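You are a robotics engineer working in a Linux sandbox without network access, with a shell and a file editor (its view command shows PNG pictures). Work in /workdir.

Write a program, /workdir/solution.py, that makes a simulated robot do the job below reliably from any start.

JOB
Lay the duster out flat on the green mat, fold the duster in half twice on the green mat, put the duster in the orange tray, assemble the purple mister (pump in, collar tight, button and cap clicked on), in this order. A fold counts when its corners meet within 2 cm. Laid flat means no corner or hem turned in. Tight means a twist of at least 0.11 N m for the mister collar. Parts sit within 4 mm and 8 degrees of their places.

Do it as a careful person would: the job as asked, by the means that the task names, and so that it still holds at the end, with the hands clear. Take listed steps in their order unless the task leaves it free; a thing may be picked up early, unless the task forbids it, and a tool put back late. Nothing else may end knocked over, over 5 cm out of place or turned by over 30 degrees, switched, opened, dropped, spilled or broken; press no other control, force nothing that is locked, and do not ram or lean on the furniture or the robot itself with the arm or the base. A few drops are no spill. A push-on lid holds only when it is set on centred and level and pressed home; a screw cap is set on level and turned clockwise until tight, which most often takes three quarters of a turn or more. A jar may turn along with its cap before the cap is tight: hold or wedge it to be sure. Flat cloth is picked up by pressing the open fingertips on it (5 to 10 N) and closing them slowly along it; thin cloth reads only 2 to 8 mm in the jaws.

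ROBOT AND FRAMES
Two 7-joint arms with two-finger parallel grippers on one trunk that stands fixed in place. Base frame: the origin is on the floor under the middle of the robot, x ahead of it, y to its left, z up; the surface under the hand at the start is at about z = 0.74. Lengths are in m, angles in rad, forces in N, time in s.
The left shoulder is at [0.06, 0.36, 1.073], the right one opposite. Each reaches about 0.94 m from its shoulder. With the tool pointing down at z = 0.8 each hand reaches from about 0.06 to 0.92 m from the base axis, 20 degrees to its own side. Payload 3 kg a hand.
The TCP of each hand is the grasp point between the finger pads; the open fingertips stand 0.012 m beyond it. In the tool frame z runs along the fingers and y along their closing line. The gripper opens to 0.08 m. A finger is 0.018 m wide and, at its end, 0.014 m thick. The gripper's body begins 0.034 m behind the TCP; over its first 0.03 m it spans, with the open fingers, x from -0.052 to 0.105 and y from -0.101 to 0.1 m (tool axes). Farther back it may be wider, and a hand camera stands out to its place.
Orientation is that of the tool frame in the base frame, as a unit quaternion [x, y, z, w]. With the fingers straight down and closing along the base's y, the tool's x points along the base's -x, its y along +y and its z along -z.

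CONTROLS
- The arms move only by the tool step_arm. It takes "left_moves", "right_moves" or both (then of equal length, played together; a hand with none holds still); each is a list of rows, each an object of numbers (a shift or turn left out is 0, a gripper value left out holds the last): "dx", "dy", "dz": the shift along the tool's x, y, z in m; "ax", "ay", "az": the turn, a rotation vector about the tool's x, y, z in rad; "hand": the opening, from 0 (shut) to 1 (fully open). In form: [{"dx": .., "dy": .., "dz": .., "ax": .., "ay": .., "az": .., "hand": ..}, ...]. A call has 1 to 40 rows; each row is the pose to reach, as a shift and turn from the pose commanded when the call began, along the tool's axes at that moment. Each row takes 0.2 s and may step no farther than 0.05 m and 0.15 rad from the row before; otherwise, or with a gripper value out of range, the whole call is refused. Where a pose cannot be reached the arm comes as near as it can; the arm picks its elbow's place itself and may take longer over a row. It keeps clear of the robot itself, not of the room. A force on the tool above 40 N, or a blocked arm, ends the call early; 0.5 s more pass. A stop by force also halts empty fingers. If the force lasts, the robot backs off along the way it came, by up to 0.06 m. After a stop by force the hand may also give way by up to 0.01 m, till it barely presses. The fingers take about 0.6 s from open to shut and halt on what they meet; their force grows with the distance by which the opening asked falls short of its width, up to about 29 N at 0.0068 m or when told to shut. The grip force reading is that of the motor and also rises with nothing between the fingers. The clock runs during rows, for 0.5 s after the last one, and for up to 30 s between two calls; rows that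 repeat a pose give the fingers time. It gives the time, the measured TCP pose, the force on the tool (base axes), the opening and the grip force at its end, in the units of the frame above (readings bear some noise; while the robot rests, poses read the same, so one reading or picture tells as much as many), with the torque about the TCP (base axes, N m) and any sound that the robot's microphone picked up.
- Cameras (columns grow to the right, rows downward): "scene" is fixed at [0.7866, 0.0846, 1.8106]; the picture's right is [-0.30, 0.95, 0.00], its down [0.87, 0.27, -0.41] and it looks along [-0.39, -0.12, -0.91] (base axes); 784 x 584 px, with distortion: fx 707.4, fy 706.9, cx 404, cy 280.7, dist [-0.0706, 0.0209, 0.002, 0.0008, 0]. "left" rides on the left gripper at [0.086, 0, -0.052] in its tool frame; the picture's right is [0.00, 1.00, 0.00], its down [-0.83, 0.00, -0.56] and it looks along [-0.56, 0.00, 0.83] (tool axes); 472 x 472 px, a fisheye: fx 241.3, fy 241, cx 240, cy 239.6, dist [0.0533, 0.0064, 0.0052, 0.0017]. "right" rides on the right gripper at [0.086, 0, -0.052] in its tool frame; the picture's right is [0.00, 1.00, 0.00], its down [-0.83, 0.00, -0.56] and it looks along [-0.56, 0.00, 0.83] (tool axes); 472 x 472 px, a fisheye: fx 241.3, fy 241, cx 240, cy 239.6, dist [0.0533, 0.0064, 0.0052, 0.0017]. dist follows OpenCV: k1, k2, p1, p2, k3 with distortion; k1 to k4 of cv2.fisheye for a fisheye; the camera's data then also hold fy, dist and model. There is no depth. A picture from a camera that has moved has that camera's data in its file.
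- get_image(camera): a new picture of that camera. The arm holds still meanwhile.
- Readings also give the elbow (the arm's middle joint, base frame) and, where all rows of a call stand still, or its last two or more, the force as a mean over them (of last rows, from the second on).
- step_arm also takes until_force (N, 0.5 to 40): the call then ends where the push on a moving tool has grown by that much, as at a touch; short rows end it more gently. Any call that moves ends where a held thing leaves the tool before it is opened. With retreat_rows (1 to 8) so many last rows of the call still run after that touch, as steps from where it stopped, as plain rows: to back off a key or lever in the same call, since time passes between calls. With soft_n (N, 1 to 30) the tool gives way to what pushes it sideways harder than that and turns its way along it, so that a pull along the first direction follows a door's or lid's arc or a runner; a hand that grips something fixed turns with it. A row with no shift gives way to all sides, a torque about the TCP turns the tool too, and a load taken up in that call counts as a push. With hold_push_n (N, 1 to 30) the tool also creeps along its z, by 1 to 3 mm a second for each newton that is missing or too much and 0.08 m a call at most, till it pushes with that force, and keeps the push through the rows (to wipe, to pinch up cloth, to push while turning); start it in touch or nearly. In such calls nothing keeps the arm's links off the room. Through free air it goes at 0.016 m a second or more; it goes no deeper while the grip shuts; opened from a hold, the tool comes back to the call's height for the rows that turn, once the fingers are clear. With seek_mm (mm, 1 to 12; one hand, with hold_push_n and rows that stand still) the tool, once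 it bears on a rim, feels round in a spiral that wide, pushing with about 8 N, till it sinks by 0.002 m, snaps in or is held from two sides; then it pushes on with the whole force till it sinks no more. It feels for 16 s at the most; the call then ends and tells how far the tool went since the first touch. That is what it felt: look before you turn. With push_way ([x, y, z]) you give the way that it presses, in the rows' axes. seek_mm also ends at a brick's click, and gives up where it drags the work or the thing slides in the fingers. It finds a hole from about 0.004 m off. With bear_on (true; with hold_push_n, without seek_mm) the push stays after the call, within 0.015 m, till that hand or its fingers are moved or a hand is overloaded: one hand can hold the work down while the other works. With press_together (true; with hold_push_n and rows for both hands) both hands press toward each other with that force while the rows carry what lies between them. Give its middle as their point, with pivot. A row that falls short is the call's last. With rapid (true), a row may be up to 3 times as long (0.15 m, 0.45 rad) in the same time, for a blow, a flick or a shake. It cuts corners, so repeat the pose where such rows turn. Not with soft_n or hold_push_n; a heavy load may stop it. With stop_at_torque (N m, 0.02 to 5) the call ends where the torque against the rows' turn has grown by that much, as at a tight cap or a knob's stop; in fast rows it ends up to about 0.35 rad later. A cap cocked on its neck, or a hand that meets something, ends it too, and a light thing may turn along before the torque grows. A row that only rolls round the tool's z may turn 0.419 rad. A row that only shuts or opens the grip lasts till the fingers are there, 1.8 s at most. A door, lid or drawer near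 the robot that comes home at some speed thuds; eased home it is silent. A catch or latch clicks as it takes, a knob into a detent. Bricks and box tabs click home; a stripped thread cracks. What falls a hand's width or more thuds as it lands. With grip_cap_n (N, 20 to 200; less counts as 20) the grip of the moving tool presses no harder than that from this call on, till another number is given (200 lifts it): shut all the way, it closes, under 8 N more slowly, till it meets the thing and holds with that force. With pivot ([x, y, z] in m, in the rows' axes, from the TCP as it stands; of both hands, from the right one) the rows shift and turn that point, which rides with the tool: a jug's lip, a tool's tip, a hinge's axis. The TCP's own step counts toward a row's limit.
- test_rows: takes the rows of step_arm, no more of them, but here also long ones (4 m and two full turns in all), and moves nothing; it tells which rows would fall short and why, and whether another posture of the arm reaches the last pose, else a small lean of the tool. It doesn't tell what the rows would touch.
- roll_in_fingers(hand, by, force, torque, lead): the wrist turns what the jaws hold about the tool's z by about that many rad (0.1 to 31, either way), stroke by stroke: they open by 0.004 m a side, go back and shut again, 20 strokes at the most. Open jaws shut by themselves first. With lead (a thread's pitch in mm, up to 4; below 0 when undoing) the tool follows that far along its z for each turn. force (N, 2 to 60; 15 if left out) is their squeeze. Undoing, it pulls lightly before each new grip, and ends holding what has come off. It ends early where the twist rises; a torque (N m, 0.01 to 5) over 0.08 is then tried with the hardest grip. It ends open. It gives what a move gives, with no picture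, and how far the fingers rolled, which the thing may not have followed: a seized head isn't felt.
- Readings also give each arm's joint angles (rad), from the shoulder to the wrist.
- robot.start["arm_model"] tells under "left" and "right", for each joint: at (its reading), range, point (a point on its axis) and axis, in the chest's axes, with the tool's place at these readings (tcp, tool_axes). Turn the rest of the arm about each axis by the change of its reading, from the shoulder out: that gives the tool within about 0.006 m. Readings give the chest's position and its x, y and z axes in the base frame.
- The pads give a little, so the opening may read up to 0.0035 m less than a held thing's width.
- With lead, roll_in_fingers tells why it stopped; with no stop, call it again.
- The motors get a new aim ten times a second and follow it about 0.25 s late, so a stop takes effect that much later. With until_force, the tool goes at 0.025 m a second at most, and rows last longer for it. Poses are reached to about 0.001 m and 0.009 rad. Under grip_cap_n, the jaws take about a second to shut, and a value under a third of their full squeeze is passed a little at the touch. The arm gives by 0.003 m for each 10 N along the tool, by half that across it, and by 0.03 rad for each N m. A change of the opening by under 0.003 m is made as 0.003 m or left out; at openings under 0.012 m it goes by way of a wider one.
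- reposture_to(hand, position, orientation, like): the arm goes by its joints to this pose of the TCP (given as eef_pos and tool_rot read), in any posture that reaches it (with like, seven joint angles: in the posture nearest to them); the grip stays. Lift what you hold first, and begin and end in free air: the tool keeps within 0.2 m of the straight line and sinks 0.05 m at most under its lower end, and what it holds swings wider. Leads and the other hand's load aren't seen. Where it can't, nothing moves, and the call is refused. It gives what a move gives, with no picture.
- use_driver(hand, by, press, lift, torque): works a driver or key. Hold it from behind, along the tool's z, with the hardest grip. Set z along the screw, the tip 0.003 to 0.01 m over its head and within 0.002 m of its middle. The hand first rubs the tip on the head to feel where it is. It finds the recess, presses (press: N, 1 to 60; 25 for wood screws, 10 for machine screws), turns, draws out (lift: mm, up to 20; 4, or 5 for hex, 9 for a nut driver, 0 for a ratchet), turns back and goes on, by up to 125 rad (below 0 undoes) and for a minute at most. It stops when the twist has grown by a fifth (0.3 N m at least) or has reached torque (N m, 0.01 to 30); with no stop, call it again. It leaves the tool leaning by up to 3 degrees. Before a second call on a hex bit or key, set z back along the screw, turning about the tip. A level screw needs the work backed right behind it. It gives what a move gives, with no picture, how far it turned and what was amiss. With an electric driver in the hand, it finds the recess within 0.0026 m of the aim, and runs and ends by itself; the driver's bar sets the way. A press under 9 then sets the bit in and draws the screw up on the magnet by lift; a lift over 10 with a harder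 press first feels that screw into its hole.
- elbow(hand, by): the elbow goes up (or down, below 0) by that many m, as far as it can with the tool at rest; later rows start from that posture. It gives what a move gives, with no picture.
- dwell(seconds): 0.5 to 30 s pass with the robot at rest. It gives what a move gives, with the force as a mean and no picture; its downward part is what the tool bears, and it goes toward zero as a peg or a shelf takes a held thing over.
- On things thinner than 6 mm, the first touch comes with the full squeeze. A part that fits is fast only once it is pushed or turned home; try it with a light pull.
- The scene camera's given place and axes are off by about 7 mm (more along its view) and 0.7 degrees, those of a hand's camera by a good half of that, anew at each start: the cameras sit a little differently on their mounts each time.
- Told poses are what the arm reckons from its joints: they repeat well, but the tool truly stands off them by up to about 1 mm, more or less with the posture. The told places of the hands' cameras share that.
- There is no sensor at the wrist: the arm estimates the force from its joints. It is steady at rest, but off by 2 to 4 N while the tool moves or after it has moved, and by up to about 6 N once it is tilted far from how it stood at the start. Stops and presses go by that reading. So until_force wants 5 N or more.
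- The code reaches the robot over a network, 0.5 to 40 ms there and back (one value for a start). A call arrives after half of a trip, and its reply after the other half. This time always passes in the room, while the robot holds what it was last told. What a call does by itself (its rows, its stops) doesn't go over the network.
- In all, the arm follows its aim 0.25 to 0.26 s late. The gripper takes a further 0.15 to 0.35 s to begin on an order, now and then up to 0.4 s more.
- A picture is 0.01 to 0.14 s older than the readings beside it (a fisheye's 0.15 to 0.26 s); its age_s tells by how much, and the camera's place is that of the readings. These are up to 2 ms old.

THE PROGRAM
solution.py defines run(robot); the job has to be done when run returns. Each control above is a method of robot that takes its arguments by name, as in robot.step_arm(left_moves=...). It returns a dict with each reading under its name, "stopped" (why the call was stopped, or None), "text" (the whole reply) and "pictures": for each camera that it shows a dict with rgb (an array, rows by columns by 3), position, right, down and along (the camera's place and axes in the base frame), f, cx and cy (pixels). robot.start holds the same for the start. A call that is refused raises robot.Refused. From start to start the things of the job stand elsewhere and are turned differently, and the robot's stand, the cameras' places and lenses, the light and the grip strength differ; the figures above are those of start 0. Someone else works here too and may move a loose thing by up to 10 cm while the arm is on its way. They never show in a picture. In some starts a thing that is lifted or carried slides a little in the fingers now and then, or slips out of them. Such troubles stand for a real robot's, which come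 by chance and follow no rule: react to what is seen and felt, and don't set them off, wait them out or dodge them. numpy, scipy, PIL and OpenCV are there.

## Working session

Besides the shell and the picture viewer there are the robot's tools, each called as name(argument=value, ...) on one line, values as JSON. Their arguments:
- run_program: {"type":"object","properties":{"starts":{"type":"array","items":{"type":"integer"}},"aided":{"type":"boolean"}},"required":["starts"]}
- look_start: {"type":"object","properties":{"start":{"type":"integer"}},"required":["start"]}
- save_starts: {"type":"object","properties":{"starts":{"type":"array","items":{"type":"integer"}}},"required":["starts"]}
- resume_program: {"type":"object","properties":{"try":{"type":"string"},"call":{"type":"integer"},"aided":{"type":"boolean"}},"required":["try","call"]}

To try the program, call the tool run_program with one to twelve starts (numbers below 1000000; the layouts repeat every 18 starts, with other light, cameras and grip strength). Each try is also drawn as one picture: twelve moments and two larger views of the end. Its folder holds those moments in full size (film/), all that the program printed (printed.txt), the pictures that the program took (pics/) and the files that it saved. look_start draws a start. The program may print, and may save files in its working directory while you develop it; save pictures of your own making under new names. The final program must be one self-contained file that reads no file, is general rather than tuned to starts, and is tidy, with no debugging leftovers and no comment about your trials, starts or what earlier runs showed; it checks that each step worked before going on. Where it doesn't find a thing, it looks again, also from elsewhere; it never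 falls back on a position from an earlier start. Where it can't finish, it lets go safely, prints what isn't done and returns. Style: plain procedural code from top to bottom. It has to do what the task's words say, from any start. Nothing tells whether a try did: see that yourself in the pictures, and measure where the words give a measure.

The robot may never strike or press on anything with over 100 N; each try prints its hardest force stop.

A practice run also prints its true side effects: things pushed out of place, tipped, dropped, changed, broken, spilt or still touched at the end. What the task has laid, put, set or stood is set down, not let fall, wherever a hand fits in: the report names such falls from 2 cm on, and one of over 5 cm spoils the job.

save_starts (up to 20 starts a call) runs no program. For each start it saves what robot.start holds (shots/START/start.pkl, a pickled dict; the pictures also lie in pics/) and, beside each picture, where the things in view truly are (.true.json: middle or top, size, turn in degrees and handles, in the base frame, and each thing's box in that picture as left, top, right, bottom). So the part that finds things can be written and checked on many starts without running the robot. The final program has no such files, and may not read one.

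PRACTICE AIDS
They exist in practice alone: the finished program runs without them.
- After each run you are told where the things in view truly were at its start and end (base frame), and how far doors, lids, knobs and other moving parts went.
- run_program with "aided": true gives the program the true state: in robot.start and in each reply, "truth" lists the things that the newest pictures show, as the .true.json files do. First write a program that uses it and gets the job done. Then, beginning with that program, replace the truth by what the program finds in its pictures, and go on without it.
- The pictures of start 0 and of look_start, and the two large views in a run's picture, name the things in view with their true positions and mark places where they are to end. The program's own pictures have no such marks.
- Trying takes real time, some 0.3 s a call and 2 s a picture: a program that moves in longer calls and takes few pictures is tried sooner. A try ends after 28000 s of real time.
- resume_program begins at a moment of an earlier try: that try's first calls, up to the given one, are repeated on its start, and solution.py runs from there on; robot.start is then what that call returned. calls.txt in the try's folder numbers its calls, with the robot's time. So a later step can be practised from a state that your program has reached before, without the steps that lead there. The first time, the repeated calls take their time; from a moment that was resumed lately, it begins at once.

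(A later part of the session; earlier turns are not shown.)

View /workdir/v/a.png

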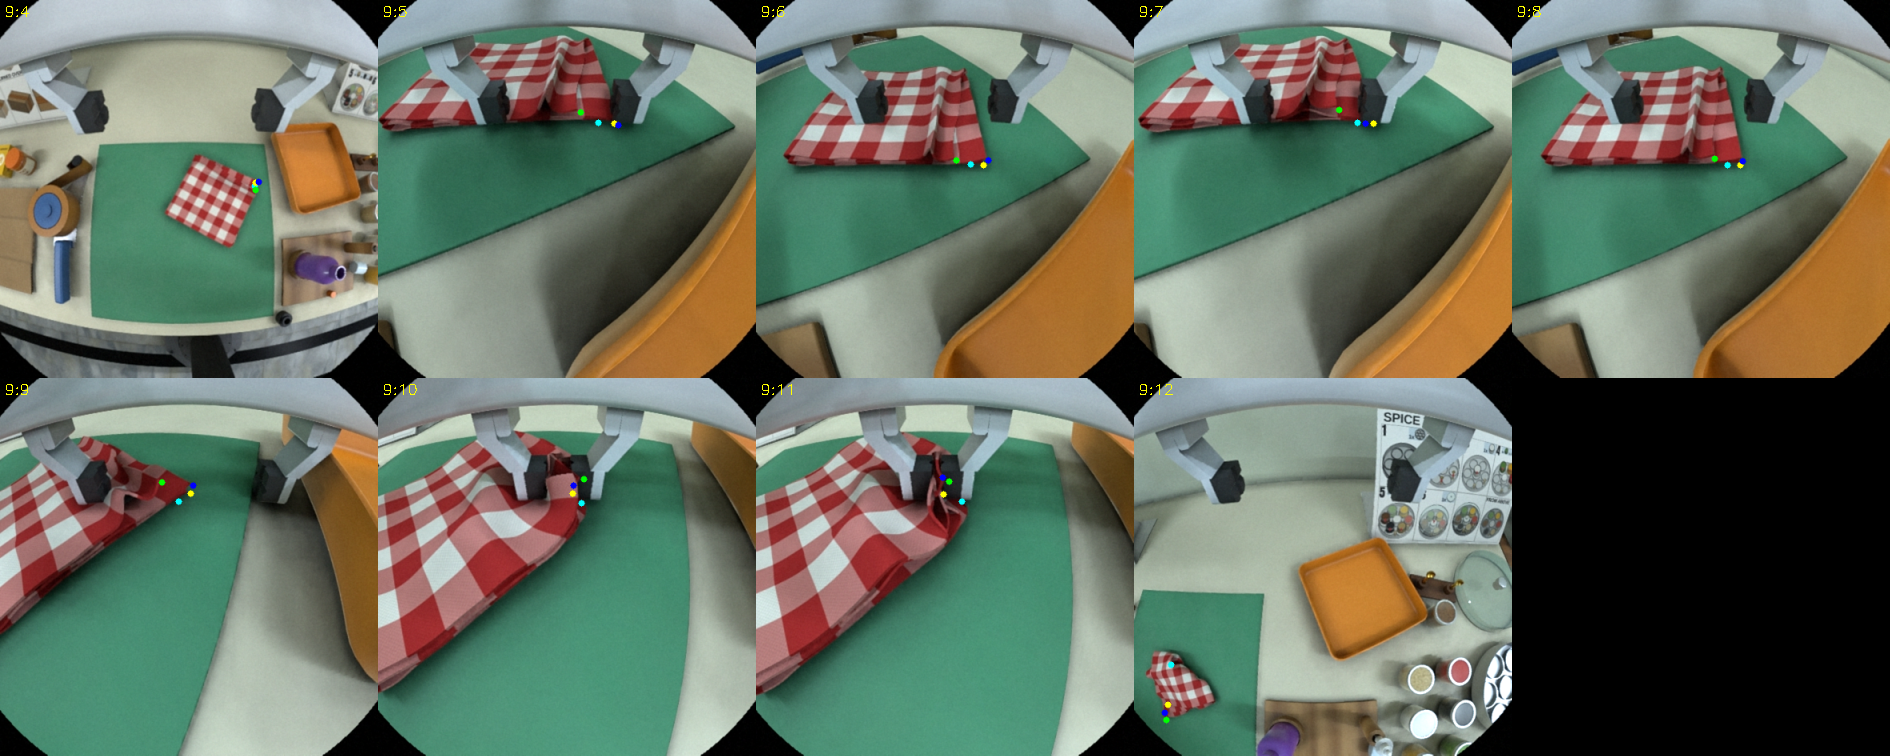

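```bash
cd /workdir; wc -l src/*.py; cat src/50_cloth_move.py
```

```text
   233 src/10_motion.py
    31 src/15_hand.py
   127 src/20_camera.py
   109 src/30_mat.py
   120 src/40_cloth_see.py
   638 src/50_cloth_move.py
   239 src/60_mister_see.py
   466 src/70_mister_move.py
    34 src/80_run.py
  1997 total
# ---------------------------------------------------------------- handling the duster

DUSTER = 0.30                   # its side
WIDE = 0.056                    # the opening for a pinch that can be smoothed out again
HEM_INSET, END_INSET = 0.042, 0.02
FLAP = 0.045                    # so much of a pinched hem hangs below the fingertips
TOUCH = MAT_TOP + TIP + 0.002   # the TCP's height with the fingertips on one layer
LIGHT = (0.002, 0.0, -0.002, -0.003)
FIRM = (-0.002, -0.003, -0.0035)
CLUTTER = 0.803                 # beside the mat the hands stay above this height


def at_mat(x, y):
    mat = now["mat"]
    return mat[:2] + x * heading(mat[2]) + y * heading(mat[2] + np.pi / 2)


def is_clear(q):
    """Whether the hand's body keeps off the bottle and above what stands beside the mat."""
    points = body_points(q)
    beside = np.abs((points[:, :2] - now["mat"][:2]) @ heading(now["mat"][2] + np.pi / 2)) > now["mat"][3] + 0.006
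    near = np.linalg.norm(points[:, :2] - now["bottle"][:2], axis=1) < 0.036
    least = np.select([near, beside & (off_tray(points) < 0.035), beside], [0.885, TRAY_RIM + 0.007, CLUTTER])
    return (points[:, 2] > least).all()


def reachable(hand, q):
    """The pose, leaning as far as the arm needs, and raised so that the hand's body clears the mat."""
    q = leaned_to_reach(hand, q)
    return shifted(q, [0, 0, max(0.0, MAT_TOP + 0.012 - body_points(q)[:, 2].min())])


def pinch_pose(hand, xy, yaws, pitches=(0.1, 0.0, 0.22, -0.12, -0.25)):
    """The first pose with one of these yaws and pitches in which the hand can pinch at xy; None if there is none."""
    for yaw in yaws:
        for pitch in pitches:
            q = unwound(hand, pose(xy, TOUCH + 0.007 * max(0.0, abs(pitch) - 0.1), yaw, pitch))
            if can_reach(hand, q) and is_clear(q):
                return q
    return None


def corner_pose(hand, tip, along, inward):
    """The pose on a corner with the fingers closing across its hem; along leads from the tip along that hem."""
    return pinch_pose(hand, tip + END_INSET * along + HEM_INSET * inward, bearing(along) + np.array([0.0, 0.12, -0.12, 0.24, -0.24]))


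def stroke_pose(hand, xy, by, yaw):
    """The pose that sets shut fingertips on xy, leaning as far as the arm needs to draw them this far; None if there is none."""
    ways = [(turn, pitch) for turn in np.arange(-2.2, 2.3, 0.2) for pitch in (0.0, 0.1, 0.25, 0.45)]
    for turn, pitch in sorted(ways, key=lambda way: abs(way[0]) + 2 * abs(way[1] - 0.1)):
        ends = [leaned_to_reach(hand, pose(spot, TOUCH, yaw + turn, pitch)) for spot in (xy, xy + by)]
        q = unwound(hand, max(ends, key=lambda q: np.linalg.norm(q[4:])))
        tips = finger_points(q, 0.0)
        low = tips[:, 2].min() + 0.003 * max(0.0, np.linalg.norm(q[4:]) - 0.1)
        q = shifted(q, np.r_[xy - tips[tips[:, 2] < low + 0.002, :2].mean(0), MAT_TOP + 0.001 - low])
        if all(can_reach(hand, one) and is_clear(one) for one in (q, shifted(q, by / 2), shifted(q, by))) and body_points(q)[:, 2].min() > MAT_TOP + 0.012:
            return q
    return None


def holding(hands, least=0.0011):
    return all(least < opening(hand) < 0.02 for hand in hands)


def press_along(poses, step, widths=None):
    """Fingertips on cloth meet brief jolts; the move is taken up again after them."""
    for _ in range(3):
        if not follow({hand: [q] for hand, q in poses.items()}, step, 0.14, widths, rest=1):
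            break


def close_on(poses, heights, width, least=0.0017):
    """Press the open fingertips on the cloth and close them, at each of these heights in turn till all hands have cloth."""
    empty = list(poses)
    for number, height in enumerate(heights):
        if number:
            set_jaws(dict.fromkeys(empty, width))
        for _ in range(4):
            if max(map(opening, empty)) > 0.014:
                press_along({hand: shifted(poses[hand], [0, 0, height]) for hand in empty if opening(hand) > 0.014}, 0.005)
            if not set_jaws(dict.fromkeys(empty, 0.0))["stopped"]:
                break
        log("PINCH", height, [(hand, float(tool(hand)[2].round(4)), opening(hand), now[hand + "_force"][2]) for hand in empty])  #dev
        empty = [hand for hand in poses if not holding([hand], least)]
        if not empty:
            break
    return holding(poses)


def pinch(poses, heights=FIRM, width=WIDE):
    if any(q is None for q in poses.values()):
        log("MISS no pinch pose", poses)  #dev
        return False
    if travel({hand: shifted(q, [0, 0, 0.04]) for hand, q in poses.items()}, widths=dict.fromkeys(poses, width), rest=1):
        return False
    follow({hand: [shifted(q, [0, 0, 0.012])] for hand, q in poses.items()}, 0.03, 0.14)
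    return close_on(poses, heights, width)


def lift(hands, by=0.08):
    return follow({hand: [leaned_to_reach(hand, shifted(tool(hand), [0, 0, by]))] for hand in hands}, 0.04, 0.14)


def let_go(hands, width=0.04):
    """Open and rise. Shutting and opening once more frees cloth that clings to a pad."""
    set_jaws(dict.fromkeys(hands, width))
    lift(hands)
    set_jaws(dict.fromkeys(hands, 0.0))
    set_jaws(dict.fromkeys(hands, width))


def look_at_duster():
    travel({"right": parking("right")})
    return cloth_view(look_from("left", view_pose("left", now["mat"][:2], 1.14, 0.0, 0.4)))


def hanging_shape(shots, top):
    """The points under the hand at which all the pictures show the duster."""
    line = np.arange(-0.15, 0.15, 0.004)
    points = np.stack(np.meshgrid(top[0] + line, top[1] + line, top[2] - np.arange(0.1, 0.42, 0.004), indexing="ij"), -1)
    votes, empty = 0, False
    for shot in shots:
        red, blue, _ = tints(shot["rgb"])
        woven = grown(closed(opened((red > 0.3) & (blue > -0.2) & (blue < 0.25), 1), 13), 1)
        pixels = project(shot, points)
        seen, hit = in_sight(shot, pixels), sample(woven.astype(np.uint8), pixels) > 0
        votes, empty = votes + (seen & hit), empty | (seen & ~hit)
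    labels, count = ndimage.label((votes >= 2) & ~empty, np.ones((3, 3, 3)))
    sizes = np.bincount(labels.ravel())[1:]
    return points[labels == 1 + np.argmax(sizes)] if count and sizes.max() > 300 else None


def take_any_edge(view, attempt):
    """The left hand pinches the outline: of a heap anywhere, else a little way from a corner."""
    depth = ndimage.distance_transform_edt(view["mask"]) * view["cell"]
    places = cell_places(view)
    middle, ring = places[view["mask"]].mean(0), places[np.abs(depth - min(0.026, 0.8 * depth.max())) < 0.001]
    spots = [tip["at"] + 0.105 * tip[way] for tip in cloth_tips(view) if is_corner(tip) for way in ("ahead", "behind")]
    way = heading((2.2, 1.0, 3.3, 0.2)[attempt % 4])
    spread = cloth_area(view) > 0.4 * DUSTER ** 2
    costs = np.linalg.norm(ring - max(spots, key=lambda spot: spot @ way), axis=1) if spread and spots else -ring @ way
    for spot in ring[np.argsort(costs - on_mat(ring, 0.015))[::40]]:
        q = pinch_pose("left", spot, bearing(middle - spot) + np.add.outer([0.0, 0.3, -0.3, 0.7, -0.7, 1.2, -1.2], [0.0, np.pi]).ravel())
        if q is not None:
            return pinch({"left": q}, *((FIRM, 0.045) if spread and attempt else (LIGHT, 0.034)))
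    return False


def take_lowest_corner():
    """The left hand hangs the duster up and the right one takes its lowest point, which is a corner."""
    top = leaned_to_reach("left", pose(at_mat(-0.05, 0.0), 1.36, -1.2))
    move("left", shifted(tool("left"), [0, 0, 0.12]), unwound("left", top), step=0.06)
    if not holding(["left"]):
        return False
    shots = []
    for yaw in (0.6, 2.1, 1.35):
        swing("right", view_pose("right", top[:2], top[2] - 0.23, yaw, -0.75, 0.28))
        set_jaws({"right": FULL_OPEN})
        shots.append(picture("right"))
    shape = hanging_shape(shots, top)
    if shape is None or not holding(["left"]):
        return False
    lowest = shape[:, 2].min()
    tip = shape[shape[:, 2] < lowest + 0.003]
    tip = tip[np.argmin(np.linalg.norm(tip - tip.mean(0), axis=1))]
    grip = shape[(np.abs(shape[:, 2] - lowest - 0.022) < 0.005) & (np.linalg.norm(shape - tip, axis=1) < 0.045)].mean(0)
    log("HANG", top[:3], "lowest", shape[shape[:, 2] < lowest + 0.003].mean(0), "grip", grip, truth("duster"))  #dev
    goal = pose(grip[:2], grip[2], 1.7, -1.3)
    swing("right", shifted(goal, -0.11 * axes(goal)[:, 2] - 0.01 * UP))
    creep("right", shifted(goal, -0.02 * axes(goal)[:, 2] - 0.01 * UP), goal, rest=1)
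    set_jaws({"right": 0.0})
    log("TAKEN", opening("left"), opening("right"), truth("duster"))  #dev
    return holding(HANDS)


def held_pair(middle, way, z, span, pitch=0.1):
    """The two hands' poses, side by side and facing this way, with their cameras outward."""
    return {hand: reachable(hand, pose(middle + SIDE[hand] * span / 2 * heading(way + np.pi / 2), z, way - SIDE[hand] * np.pi / 2, pitch))
            for hand in HANDS}


def move_pair(steps, *limits, hands=HANDS, **options):
    return follow({hand: [unwound(hand, step[hand]) for step in steps] for hand in hands}, *limits, **options)


def hands_apart():
    return float(np.linalg.norm(tool("left")[:3] - tool("right")[:3]))


def laying_arc(start, end, high, low):
    """Places and heights along which hanging cloth is drawn onto a top, its lower end first and always a little taut."""
    return [(start + (end - start) * share, low + (high - low) * (1 - share ** 1.5)) for share in np.linspace(0.0, 1.0, 12)]


def hang_up(there):
    """Both hands lift the duster clear of the mat and bring it to these poses. Tells whether they still hold it."""
    here, there = {hand: tool(hand) for hand in HANDS}, {hand: unwound(hand, there[hand]) for hand in HANDS}
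    lines = [(poses["left"] - poses["right"])[:2] for poses in (here, there)]
    ready = []
    for share in np.linspace(0.1, 1.0, 6):
        between = {hand: here[hand] + share * (there[hand] - here[hand]) for hand in HANDS}
        middle = (between["left"] + between["right"])[:2] / 2
        span = np.linalg.norm(lines, axis=1) @ [1 - share, share]
        half = span / 2 * heading(bearing(lines[0]) + share * wrap(bearing(lines[1]) - bearing(lines[0])))
        ready.append({hand: reachable(hand, np.r_[middle + SIDE[hand] * half, there[hand][2] + 0.05, between[hand][3:]]) for hand in HANDS})
    stop = move_pair(ready + [there], 0.05, 0.2, rest=2)
    log("READY", stop, opening("left"), opening("right"), truth("duster"))  #dev
    return not stop and holding(HANDS)


def pull_taut(most):
    """The hands move apart till the cloth pulls. Returns the span at which it is just slack."""
    half = (tool("left") - tool("right"))[:3] * max(0.0, most / hands_apart() - 1) / 2
    before = hands_apart()  #dev
    follow({hand: [shifted(tool(hand), SIDE[hand] * half)] for hand in HANDS}, 0.003, 0.14, until_force=5)
    log("TAUT", round(before, 4), round(hands_apart(), 4), now["left_force"], now["right_force"], opening("left"), opening("right"))  #dev
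    return hands_apart() - 0.005


def lay_down(arc):
    """Both hands follow the arc. Tells whether they still hold the duster."""
    stop = move_pair(arc, 0.045, 0.14)
    log("LAID", stop, opening("left"), opening("right"), now["left_force"], now["right_force"], truth("duster"))  #dev
    if now.get("peek"): picture("left"); picture("right")  #dev
    return not stop and holding(HANDS)


def put_hem_down(hands, forward):
    """The hem hangs from the pinch as a flap; drawing back on the way down lays it out ahead."""
    steps = ((0.003, 0.017), (0.02, 0.027), (0.04, 0.037))
    follow({hand: [shifted(tool(hand), np.r_[-back * forward, -down]) for back, down in steps] for hand in hands}, 0.012, 0.14)
    let_go(hands, 0.03)


def tug(corners):
    """Shut fingertips press on the very corners and draw them along the mat; corners gives each hand's pose and shift."""
    poses = {hand: q for hand, (q, _) in corners.items()}
    set_jaws(dict.fromkeys(poses, 0.0))
    if travel({hand: shifted(q, [0, 0, 0.03]) for hand, q in poses.items()}, 0.9):
        return
    follow({hand: [shifted(q, [0, 0, 0.01])] for hand, q in poses.items()}, 0.03, 0.14)
    press_along({hand: shifted(q, [0, 0, -0.001]) for hand, q in poses.items()}, 0.005)
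    press_along({hand: shifted(q, np.r_[by, -0.001]) for hand, (q, by) in corners.items()}, 0.01)
    log("TUGGED", {h: c[1].round(3) for h, c in corners.items()}, [now[h + "_force"] for h in corners], truth("duster"))  #dev
    lift(list(poses))


def corner_strokes(view, drawn):
    """The hem that was drawn this way is slack. Its corners are to be drawn to their places. Once they are there, the corners of
    the smooth hem are to be drawn away from it, so that it trails and unrolls. Returns each hand's pose and shift, or None."""
    edges = cloth_edges(view, 4)
    if len(edges) < 4:
        return None
    number = int(np.argmax([np.cos(edge["inward"] - drawn) for edge in edges]))
    smooth, _, slack, _ = edges[number:] + edges[:number]
    if min(edge["length"] for edge in edges) < DUSTER - 0.1 or abs(smooth["length"] - DUSTER) > 0.016 or not all(map(is_corner, smooth["tips"])):
        return None
    out, middle = heading(smooth["inward"]), (smooth["tips"][0]["at"] + smooth["tips"][1]["at"]) / 2
    asides = [heading(smooth["inward"] + side * np.pi / 2) for side in (-1, 1)]
    needs = [middle + DUSTER * out + DUSTER / 2 * aside - tip["at"] for tip, aside in zip(slack["tips"], asides)]
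    tips, shifts = slack["tips"], [need + 0.004 * (out + aside) for need, aside in zip(needs, asides)]
    amiss = max(max(need @ out, need @ aside, 0.5 * np.linalg.norm(need)) for need, aside in zip(needs, asides))
    room = at_mat(-0.18 * np.cos(drawn), 0.01) - middle
    if amiss < 0.018 and -room @ out > 0.02:
        room = np.clip(room, [-0.06, -0.015], [0.06, 0.015])
        tips, shifts, out = smooth["tips"][::-1], [room + 0.003 * aside for aside in asides], -out
    elif amiss < 0.008:
        return None
    hands = ["left" if aside[1] > 0 else "right" for aside in asides]
    strokes = {hand: (stroke_pose(hand, tip["end"] - 0.009 * aside - 0.011 * out, by, bearing(-aside)), by)
               for hand, tip, aside, by in zip(hands, tips, asides, shifts)}
    log("STROKES", "tug" if tips is slack["tips"] else "drag", round(amiss, 3), {h: (None if q is None else q.round(2), by.round(3)) for h, (q, by) in strokes.items()})  #dev
    return strokes if len(strokes) == 2 and all(q is not None for q, _ in strokes.values()) else None


def give_up_grips():
    """Lower whatever the hands hold onto the middle of the mat, and let go."""
    set_jaws({hand: 0.0 if opening(hand) < 0.02 else opening(hand) for hand in HANDS}, 3)
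    hand = "left" if holding(["left"]) else "right"
< truncated lines 292-382 >
...  if corners:
            tug(corners)
            strokes += 1
        elif poses:
            passes, strokes = passes + 1, 0
            if not pinch(poses) and max(map(opening, HANDS)) < 0.02:
                let_go(HANDS, WIDE)
            else:
                drawn = np.pi - drawn
                done = holding(HANDS) and spread_out(drawn)
        elif hangings < 12:
            hangings, passes, strokes, drawn, least = hangings + 1, 0, 0, 0.0, 0.47
            done = take_any_edge(view, hangings - 1) and take_lowest_corner() and take_second_corner() and spread_out(drawn)
        else:
            return None
        if not done:
            log("MISS")  #dev
            give_up_grips()
            drawn, least = 0.0, 0.8
        view = find_duster()
    return view


# ---------------------------------------------------------------- folding

LENGTHWISE = -np.pi / 6         # the way along the duster once it is folded
SCOOP = 0.066                   # so much of an edge is pushed up into the jaws


def fold_once(view):
    """The hands lift the middle line till the halves hang together, and draw them onto the mat."""
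    edges = sorted(cloth_edges(view, 4), key=lambda edge: np.sin(edge["inward"]))
    left, right = edge_middle(edges[0]), edge_middle(edges[-1])
    across, turns = unit(left - right), np.array([0.0, 0.12, -0.12, 0.24, -0.24])
    if not pinch({"left": pinch_pose("left", left - 0.017 * across, bearing(-across) + turns),
                  "right": pinch_pose("right", right + 0.017 * across, bearing(across) + turns)}, FIRM, 0.045):
        return let_go(HANDS, 0.045)
    hang, span, way = MAT_TOP + TIP + DUSTER / 2 - 0.014, hands_apart() - 0.004, LENGTHWISE + np.pi / 2
    if move_pair([held_pair((left + right) / 2, bearing(across) - np.pi / 2, hang + 0.025, span)], 0.04, 0.14):
        return give_up_grips()
    span = pull_taut(span + 0.024) + 0.003
    end = at_mat(np.clip(0.58 - now["mat"][0], -0.006, 0.025), -0.02) + (DUSTER / 4 - 0.022) * heading(way)
    arc = [held_pair(place, way, z, span) for place, z in laying_arc(end - 0.165 * heading(way), end, hang, TOUCH + 0.006)]
    if not hang_up(arc[0]) or not lay_down(arc[1:]):
        return give_up_grips()
    return let_go(HANDS, 0.03)


def pin_and_set(poses, inward, width):
    """The jaws go slowly to this width, while the finger that lies this way keeps its place. The poses are those for shut jaws."""
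    for _ in range(5):
        rows = {}
        for hand, q in poses.items():
            widths = np.linspace(opening(hand), width, 13)[[*range(13), 12]]
            rows[hand + "_moves"] = [row_to(tool(hand), shifted(q, -was / 2 * inward), aim) for was, aim in zip(widths, widths[1:])]
        if not order("step_arm", **rows)["stopped"]:
            return


def scoop(poses, inward):
    """A pinch takes only the layer that it touches. So one fingertip pins all layers, and the other, on the mat, pushes their edges in."""
    press_along({hand: np.r_[tool(hand)[:2], q[2:]] for hand, q in poses.items()}, 0.005)
    press_along({hand: shifted(q, -opening(hand) / 2 * inward) for hand, q in poses.items()}, 0.005)
    if now.get("peek"): picture("right"); log("DOWN", now["npic"], [(now[h + "_force"], now[h + "_torque"]) for h in poses], truth("duster"))  #dev
    pin_and_set(poses, inward, 0.013)
    if now.get("peek"): picture("right"); log("TENT", now["npic"], [(now[h + "_force"], opening(h)) for h in poses], truth("duster"))  #dev
    return close_on({hand: shifted(q, -0.004 * inward) for hand, q in poses.items()}, [0.0], FULL_OPEN)


def held_end(place, z, way, span):
    """The right hand's pose at this place and the left one's beside it, both facing this way. The left one leans away to have room."""
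    poses = {"right": pose(place, z, way + np.pi / 2, -0.06), "left": pose(place + span * heading(way + np.pi / 2), z + 0.002, way - np.pi / 2, -0.46)}
    for lean in np.arange(0.04, 0.4, 0.02):
        leaned = {hand: unwound(hand, shifted(q, np.r_[0, 0, 0, 0, lean * heading(way - np.pi / 2)])) for hand, q in poses.items()}
        if all(stretch(hand, q) < 0.695 for hand, q in leaned.items()):
            break
    return leaned


def is_halved(view):
    """Whether the duster lies lengthwise as an oblong of two layers whose corners meet."""
    edges = sorted(cloth_edges(view, 4), key=lambda edge: np.cos(edge["inward"] - LENGTHWISE))
    if len(edges) < 4 or np.cos(edges[-1]["inward"] - LENGTHWISE) < 0.95 or not all(is_corner(edge["tips"][0]) for edge in edges):
        return False
    return (all(abs(edge["length"] - DUSTER / 2) < 0.009 for edge in (edges[0], edges[-1]))
            and all(abs(edge["length"] - DUSTER) < 0.017 for edge in edges[1:3]))


def lay_end_over(start, corner, way, span):
    """The hands carry the end from this start over to the far corner, aiming anew on the way, and stroke its edge out there."""
    line = corner - (SCOOP + 0.011) * heading(way) + 0.012 * heading(way + np.pi / 2) - start
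    lay_down([held_end(start + share * line, TOUCH + up, way, span) for share, up in ((0.02, 0.025), (0.12, 0.055), (0.3, 0.077), (0.5, 0.083), (0.65, 0.08))])
    view = cloth_view(picture("right"))
    seen = view and outer_corner(view, corner, way - np.pi / 4)
    if seen and np.linalg.norm(seen[0] - corner) < 0.04:
        corner, way = seen[0], seen[1] + np.pi / 4
    ahead = heading(way)
    line = corner - (SCOOP + 0.011) * ahead + 0.012 * heading(way + np.pi / 2) - start
    arc = [held_end(start + share * line, TOUCH + up, way, span) for share, up in ((0.78, 0.066), (0.9, 0.045), (0.98, 0.022), (1.0, 0.009))]
    lay_down(arc)
    pin_and_set(arc[-1], -ahead, 0.04)
    if now.get("peek"): picture("right"); log("OPEN", now["npic"], now["right_force"], *gaps(way))  #dev
    if now.get("peek"): move_pair([held_end(start + line + 0.045 * ahead, TOUCH + 0.011, way, span)], 0.01, 0.14); picture("right")  #dev
    move_pair([held_end(start + line + (SCOOP + by) * ahead, TOUCH + up, way, span) for by, up in ((-0.005, 0.011), (0.017, 0.008), (0.023, 0.008))], 0.01, 0.14)
    if now.get("peek"): picture("right"); log("SWEPT", now["npic"], now["right_force"], *gaps(way))  #dev


def fold_again(view):
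    """The hands take the near end, both layers of it, and lay it over onto the far end."""
    edges = sorted(cloth_edges(view, 4), key=lambda edge: np.cos(edge["inward"] - LENGTHWISE))
    way, span = edges[-1]["inward"], edges[-1]["length"] - 0.026
    ahead, aside = heading(way), heading(way + np.pi / 2)
    start = edges[-1]["tips"][1]["at"] + SCOOP * ahead + 0.014 * aside
    poses = held_end(start, TOUCH - 0.001, way, span)
    above = {hand: shifted(q, np.r_[-(FULL_OPEN / 2 + (hand == "right") * 0.008) * ahead, 0.08]) for hand, q in poses.items()}
    stop = travel({"left": shifted(above["left"], 0.1 * aside), "right": above["right"]}, widths=dict.fromkeys(HANDS, FULL_OPEN), rest=1)
    stop = stop or creep("left", above["left"]) or move_pair([{hand: shifted(q, [0, 0, -0.068]) for hand, q in above.items()}], 0.03, 0.14)
    if not stop and scoop(poses, ahead):
        if now.get("peek"): picture("right"); log("NECK", now["npic"], *gaps(way))  #dev
        lay_end_over(start, edges[0]["tips"][0]["at"], way, span)
    elif not stop:
        pin_and_set(poses, ahead, FULL_OPEN)
    follow({"left": [shifted(tool("left"), [0, 0, 0.04]), shifted(tool("left"), np.r_[0.13 * heading(way + 2.0), 0.1])],
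            "right": [shifted(tool("right"), [0, 0, 0.04]), shifted(tool("right"), [0, 0, 0.1])]}, 0.04, 0.14)


def open_corner(view, outward):
    """The corner of the twice folded duster at which its own four corners meet, and the way that it points; None if they don't meet.
    The top layer's stripes tell how far it ends short of the others, and the outline how far any layer stands out."""
    rim = cloth_rim(view)
    found = outer_corner(view, rim.mean(0) + 0.1 * heading(outward), outward)
    if found is None:
        return None
    gaps = []
    for turn, side, gain in ((-0.75 * np.pi, 0.1555, 2.4), (0.75 * np.pi, 0.1575, 1.2)):
        even, start = stripes(view, found[0], found[1] + turn)
        gaps.append(max(start - 0.003, 2 * (0.003 - start), gain * abs(np.ptp(rim @ heading(found[1] + turn)) - side)) if even > 0.3 else np.inf)
        log("MEET", now.get("npic"), round(even, 2), round(start * 1000), round(1000 * np.ptp(rim @ heading(found[1] + turn)), 1), round(1000 * gaps[-1], 1))  #dev
    return found if np.hypot(*gaps) < 0.017 else None


# ---------------------------------------------------------------- the tray

TRAY_SIDE, TRAY_RIM, TRAY_FLOOR = 0.21, 0.775, 0.744


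def look_for_tray():
    """Measures the tray's middle and turn. Returns the picture that shows it, or None."""
    spots = [now["tray"][0]] if "tray" in now else []
    spots += [at_mat(0.12, -0.3), at_mat(0.0, -0.5), at_mat(0.15, -0.55), at_mat(0.1, 0.0)]
    for _ in range(6):
        if not spots:
            break
        spot = spots.pop(0)
        shot = look_from("right", view_pose("right", spot, 1.15, 0.0, 0.28, 0.07))
        view = top_view(shot, spot, 0.4, TRAY_RIM, 0.002)
        red, blue, _ = tints(view["rgb"])
        orange = (red > 0.28) & (blue < -0.55) & view["seen"]
        for patch in patches(opened(ndimage.binary_fill_holes(opened(orange, 1)), 4), 1000)[:1]:
            box = to_world(view, cv2.boxPoints(cv2.minAreaRect(outline(patch))))
            log("TRAYBOX", now["npic"], box.mean(0), np.linalg.norm(box - np.roll(box, 1, 0), axis=1), truth("duster tray"))  #dev
            if np.abs(np.linalg.norm(box - np.roll(box, 1, 0), axis=1) - TRAY_SIDE).max() < 0.014:
                now["tray"] = box.mean(0), wrap(4 * bearing(box[1] - box[0])) / 4
                return shot
            spots.insert(0, box.mean(0))
    return None


def off_tray(points):
    """How far outside the tray's rim these points lie."""
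    middle, turn = now["tray"]
    return np.maximum(*(np.abs((points[..., :2] - middle) @ heading(turn + side)) for side in (0.0, np.pi / 2))) - TRAY_SIDE / 2


def over_tray(place, z, way):
    """The right hand's pose with the jaws closing this way, and with the hand's body clear of the rim."""
    q = unwound("right", leaned_to_reach("right", pose(place, z, way + np.pi / 2)))
    points = body_points(q)
    return shifted(q, [0, 0, max(0.0, (np.where(off_tray(points) > -0.02, TRAY_RIM + 0.008, TRAY_FLOOR + 0.02) - points[:, 2]).max())])


def draw_into_tray(tip, outward):
    """Hung from one hand, the folded duster would collapse. So the right hand takes its four corners together,
    and draws it low over the tray's rim and on to the tray's far corner."""
    middle, turn = now["tray"]
    start = tip - SCOOP * heading(outward)
    for pitch in np.arange(0.0, -0.5, -0.02):
        q = unwound("right", pose(start, TOUCH - 0.003 - 0.007 * pitch, outward + np.pi / 2, pitch, -0.06))
        if stretch("right", q) < 0.695:
            break
    if travel({"right": shifted(q, np.r_[0.043 * heading(outward), 0.025])}, widths={"right": FULL_OPEN}, rest=1):
        return lift(["right"])
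    if not scoop({"right": q}, -heading(outward)):
        pin_and_set({"right": q}, -heading(outward), FULL_OPEN)
        return lift(["right"])
    if now.get("peek"): picture("right"); log("TNECK", now["npic"], *gaps(outward))  #dev
    path = [(start + 0.004 * heading(outward), TOUCH + 0.012, outward)]
    for x, y, z, way in ((-0.014, 0.14, 0.805, -1.45), (-0.012, 0.075, 0.805, -1.5), (-0.01, 0.04, 0.785, -1.45), (-0.006, 0.003, 0.774, -1.2),
                         (0.007, -0.027, 0.772, -0.75), (0.036, -0.036, 0.772, -0.6), (0.036, -0.036, 0.765, -np.pi / 4)):
        path.append((middle + x * heading(turn) + y * heading(turn + np.pi / 2), z, turn + way))
    steps = [over_tray(*step) for step in path]
    if creep("right", *steps, step=0.02):
        return give_up_grips()
    if now.get("peek"): picture("right"); log("DRAWN", now["npic"], opening("right"), *gaps(turn))  #dev
    pin_and_set({"right": steps[-1]}, -heading(turn - np.pi / 4), 0.03)
    lift(["right"], 0.04)
    if now.get("peek"): picture("right"); log("TFREE", now["npic"], *gaps(turn))  #dev
    return lift(["right"])


def look_into_tray():
    """The view of the duster in or by the tray, or None."""
    make_way_for("right")
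    shot = look_for_tray()
    return shot and cloth_view(shot, now["tray"][0], TRAY_FLOOR + 0.004)


def take_out_of_tray():
    view = look_into_tray()
    if view is not None:
        places = cell_places(view)
        depth = ndimage.distance_transform_edt(view["mask"]) * (off_tray(places) < -0.04)
        if depth.any():
            pinch({"right": over_tray(places.reshape(-1, 2)[np.argmax(depth)], TOUCH + 0.001, now["tray"][1] - np.pi / 2)}, LIGHT, 0.034)
            give_up_grips()


def find_duster():
    """A view of the duster on or near the mat; out of the tray it is fetched back. None if it isn't to be found."""
    view = look_at_duster()
    if view is None or on_mat(cell_places(view)[view["mask"]]).mean() < 0.35:
        take_out_of_tray()
        view = look_at_duster()
    for spot in (at_mat(0.2, 0.0), at_mat(0.0, 0.3), at_mat(0.0, -0.2)):
        view = view or cloth_view(look_from("left", view_pose("left", spot, 1.14, 0.0, 0.4)), spot)
    show(view)  #dev
    return view


def put_duster_away():
    """Lay the duster flat, fold it twice and put it in the tray. What fails is begun again. Returns what isn't done, or None."""
    view, problem = find_duster(), None
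    for _ in range(8):
        view = lay_flat(view)
        if view is None:
            return "the duster is not laid flat"
        log("RESULT flat", now["npic"], "call", now["calls"], "t", now["time"], truth("duster") and truth("duster")["lies_open"])  #dev
        fold_once(view)
        view, problem = find_duster(), "the duster is not folded"
        log("RESULT fold1", now["npic"], "call", now["calls"], view and is_halved(view), pair_gaps())  #dev
        for _ in range(2):
            if view is not None and is_halved(view):
                fold_again(view)
                view = find_duster()
                log("RESULT fold2", now["npic"], "call", now["calls"], *gaps(LENGTHWISE))  #dev
        for _ in range(2):
            corner = view and open_corner(view, LENGTHWISE - np.pi / 4)
            if corner:
                make_way_for("right")
                if look_for_tray() is None:
                    return "the tray is not to be found"
                draw_into_tray(*corner)
                view, problem = look_into_tray(), "the duster does not lie folded in the tray"
                log("RESULT tray", now["npic"], "call", now["calls"], view and off_tray(cloth_rim(view)).max().round(3), *gaps(now["tray"][1]))  #dev
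                if view and off_tray(cloth_rim(view)).max() < -0.003 and open_corner(view, now["tray"][1] - np.pi / 4):
                    return None
                view = find_duster()
    return problem
```

```bash
cd /workdir; sed -n 288,386p src/50_cloth_move.py; cat src/80_run.py
```

```text
def take_second_corner():
    """Laid down by both hands, the duster is a triangle. Its tip is the corner next to the right hand's."""
    taut, way = np.clip(hands_apart(), 0.22, 0.4), 0.12
    span = min(taut, 0.29)
    end = at_mat(-0.125, -0.115) + span / 2 * heading(way + np.pi / 2)
    move_pair([held_pair(end + 0.12 * heading(way), way, 1.15, taut, 0.0)], 0.05, 0.2, rest=2)
    arc = [held_pair(middle, way, z, span, 0.0) for middle, z in laying_arc(end + 0.28 * heading(way), end, 1.01, 0.8)]
    if not hang_up(arc[0]) or not lay_down(arc[1:]):
        return False
    set_jaws({"left": 0.04})
    aside = shifted(pose(at_mat(-0.135, -0.125), 0.815, np.pi / 2), [0, 0, 0, 0, 0.1, -0.35])
    creep("left", shifted(tool("left"), [0.03, 0, 0.1]), step=0.04)
    swing("right", aside)
    view = cloth_view(look_from("left", view_pose("left", at_mat(0.01, 0.1), 1.14, -0.3, 0.4)))
    tips = [] if view is None else [tip for tip in cloth_tips(view) if is_corner(tip, 2.0)]
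    tips = [tip for tip in tips if 0.17 < np.linalg.norm(tip["at"] - aside[:2]) < 0.32 and tip["behind"] @ unit(aside[:2] - tip["at"]) > 0.8]
    log("APEX", now["npic"], [(t["at"] - now["mat"][:2], t["angle"], np.linalg.norm(t["at"] - aside[:2])) for t in tips], truth("duster"))  #dev
    if not tips:
        return False
    tip = min(tips, key=lambda tip: bearing(tip["at"] - aside[:2]))
    inward = heading(bearing(tip["behind"]) - np.pi / 2)
    return pinch({"left": corner_pose("left", tip["at"], tip["behind"], inward)})


def hem_grips(view, inward):
    """The two hands' poses on the ends of the hem from which the duster lies this way; None if they can't take it."""
    rim = cloth_rim(view)
    first, last = (np.argmax(rim @ heading(inward + side * 0.75 * np.pi)) for side in (1, -1))
    hem = np.roll(rim, -first, 0)[:(last - first) % len(rim)]
    if np.linalg.norm(rim[last] - rim[first]) < 0.19:
        return None
    hem = hem[len(hem) // 5:-len(hem) // 5]
    along = np.linalg.svd(hem - hem.mean(0), full_matrices=False)[2][0]
    along, inward = along * np.sign(along[1]), along[::-1] * [1, -1]
    inward = inward * np.sign(inward @ (rim.mean(0) - hem.mean(0)))
    line = np.arange(-46, 47) * view["cell"]
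    offsets = np.stack(np.meshgrid(line, line, indexing="ij"), -1)
    pads = (np.abs(offsets @ along) < END_INSET - 0.002) & (np.abs(offsets @ inward) < HEM_INSET - 0.002)
    places = cell_places(view)
    places = places[(cv2.erode(view["mask"].astype(np.uint8), pads.astype(np.uint8)) > 0) & on_mat(places, 0.012)]
    if len(places) < 100:
        return None
    poses = {hand: pinch_pose(hand, places[np.argmax(places @ (SIDE[hand] * along - inward))],
                              bearing(-SIDE[hand] * along) + np.array([0.0, 0.12, -0.12, 0.24, -0.24])) for hand in HANDS}
    log("HEM", round(float(np.linalg.norm(rim[last] - rim[first])), 3), round(bearing(inward), 2), {h: None if q is None else (q[:2] - now["mat"][:2]).round(3) for h, q in poses.items()})  #dev
    if any(q is None for q in poses.values()) or np.linalg.norm((poses["left"] - poses["right"])[:2]) < 0.16:
        return None
    return poses


def spread_out(drawn):
    """The hands hold a hem by its ends. They hang the duster up and draw it this way onto the mat, so that the trailing hem lies smooth."""
    ahead = np.cos(drawn)
    start = at_mat(np.clip(now["mat"][0] - 0.2 * ahead, 0.31, 0.845) - now["mat"][0], 0.02)
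    if lift(HANDS, 0.12) or not hang_up(held_pair(start, 0.0, 1.0, max(0.2, hands_apart() - 0.012))):
        return False
    span = pull_taut(DUSTER - 0.025)
    if not lay_down([held_pair(middle, 0.0, z, span) for middle, z in laying_arc(start, at_mat(0.1 * ahead, 0.02), 1.0, TOUCH + FLAP)]):
        return False
    put_hem_down(HANDS, heading(drawn))
    return True


def is_flat(view, stray):
    """Whether the duster lies on the mat with four full corners and four straight hems of the full length."""
    edges = cloth_edges(view)
    return (len(edges) == 4 and cloth_area(view) > 0.962 * DUSTER ** 2 and on_mat(cloth_rim(view), -0.002).all()
            and all(is_corner(edge["tips"][0], 0.72) and edge["stray"] < stray and abs(edge["length"] - DUSTER) < 0.011 for edge in edges))


def lay_flat(view):
    """Begins with this view of the duster. Returns the view of the flat duster, or None."""
    hangings, passes, strokes, drawn, least = 0, 0, 0, 0.0, 0.8
    while view is not None:
        if time.time() > now.get("until", np.inf): return None  #dev
        share = cloth_area(view) / DUSTER ** 2
        corners = corner_strokes(view, drawn) if share > least and strokes < 4 else None
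        if is_flat(view, 0.009 if corners else 0.0115):
            break
        poses = hem_grips(view, drawn) if share > least and passes < (5 if share > 0.69 else 2) and not corners else None
        done = True
        if corners:
            tug(corners)
            strokes += 1
        elif poses:
            passes, strokes = passes + 1, 0
            if not pinch(poses) and max(map(opening, HANDS)) < 0.02:
                let_go(HANDS, WIDE)
            else:
                drawn = np.pi - drawn
                done = holding(HANDS) and spread_out(drawn)
        elif hangings < 12:
            hangings, passes, strokes, drawn, least = hangings + 1, 0, 0, 0.0, 0.47
            done = take_any_edge(view, hangings - 1) and take_lowest_corner() and take_second_corner() and spread_out(drawn)
        else:
            return None
        if not done:
# ---------------------------------------------------------------- the job

def do_job(start):
    """Returns what isn't done, or None."""
    if not find_mat(start):
        return "the green mat is not to be found"
    make_way_for("right")
    if look_for_tray() is None:
        return "the orange tray is not to be found"
    now["bottle"] = look_for_bottle()
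    if now["bottle"] is None:
        return "the mister's bottle is not to be found"
    return put_duster_away() or assemble_mister()


def clear_hands():
    """Set down whatever is still held, and park both arms."""
    for hand in HANDS:
        if now[hand + "_finger_force"] > 8 and has_something(hand):
            creep(hand, np.r_[tool(hand)[:2], TOUCH + 0.005, tool(hand)[3:]], until_force=6)
            let_go([hand], min(FULL_OPEN, opening(hand) + 0.02))
    for hand in HANDS:
        travel({hand: parking(hand)})


def run(robot):
    now.clear()
    now.update({name: value for name, value in robot.start.items() if name != "pictures"}, robot=robot)
    try:
        problem = do_job(robot.start)
    except robot.Refused as refusal:
        problem = "a move was refused: " + str(refusal)
    clear_hands()
    print("The job is done." if problem is None else "Not done: " + problem + ".")
```

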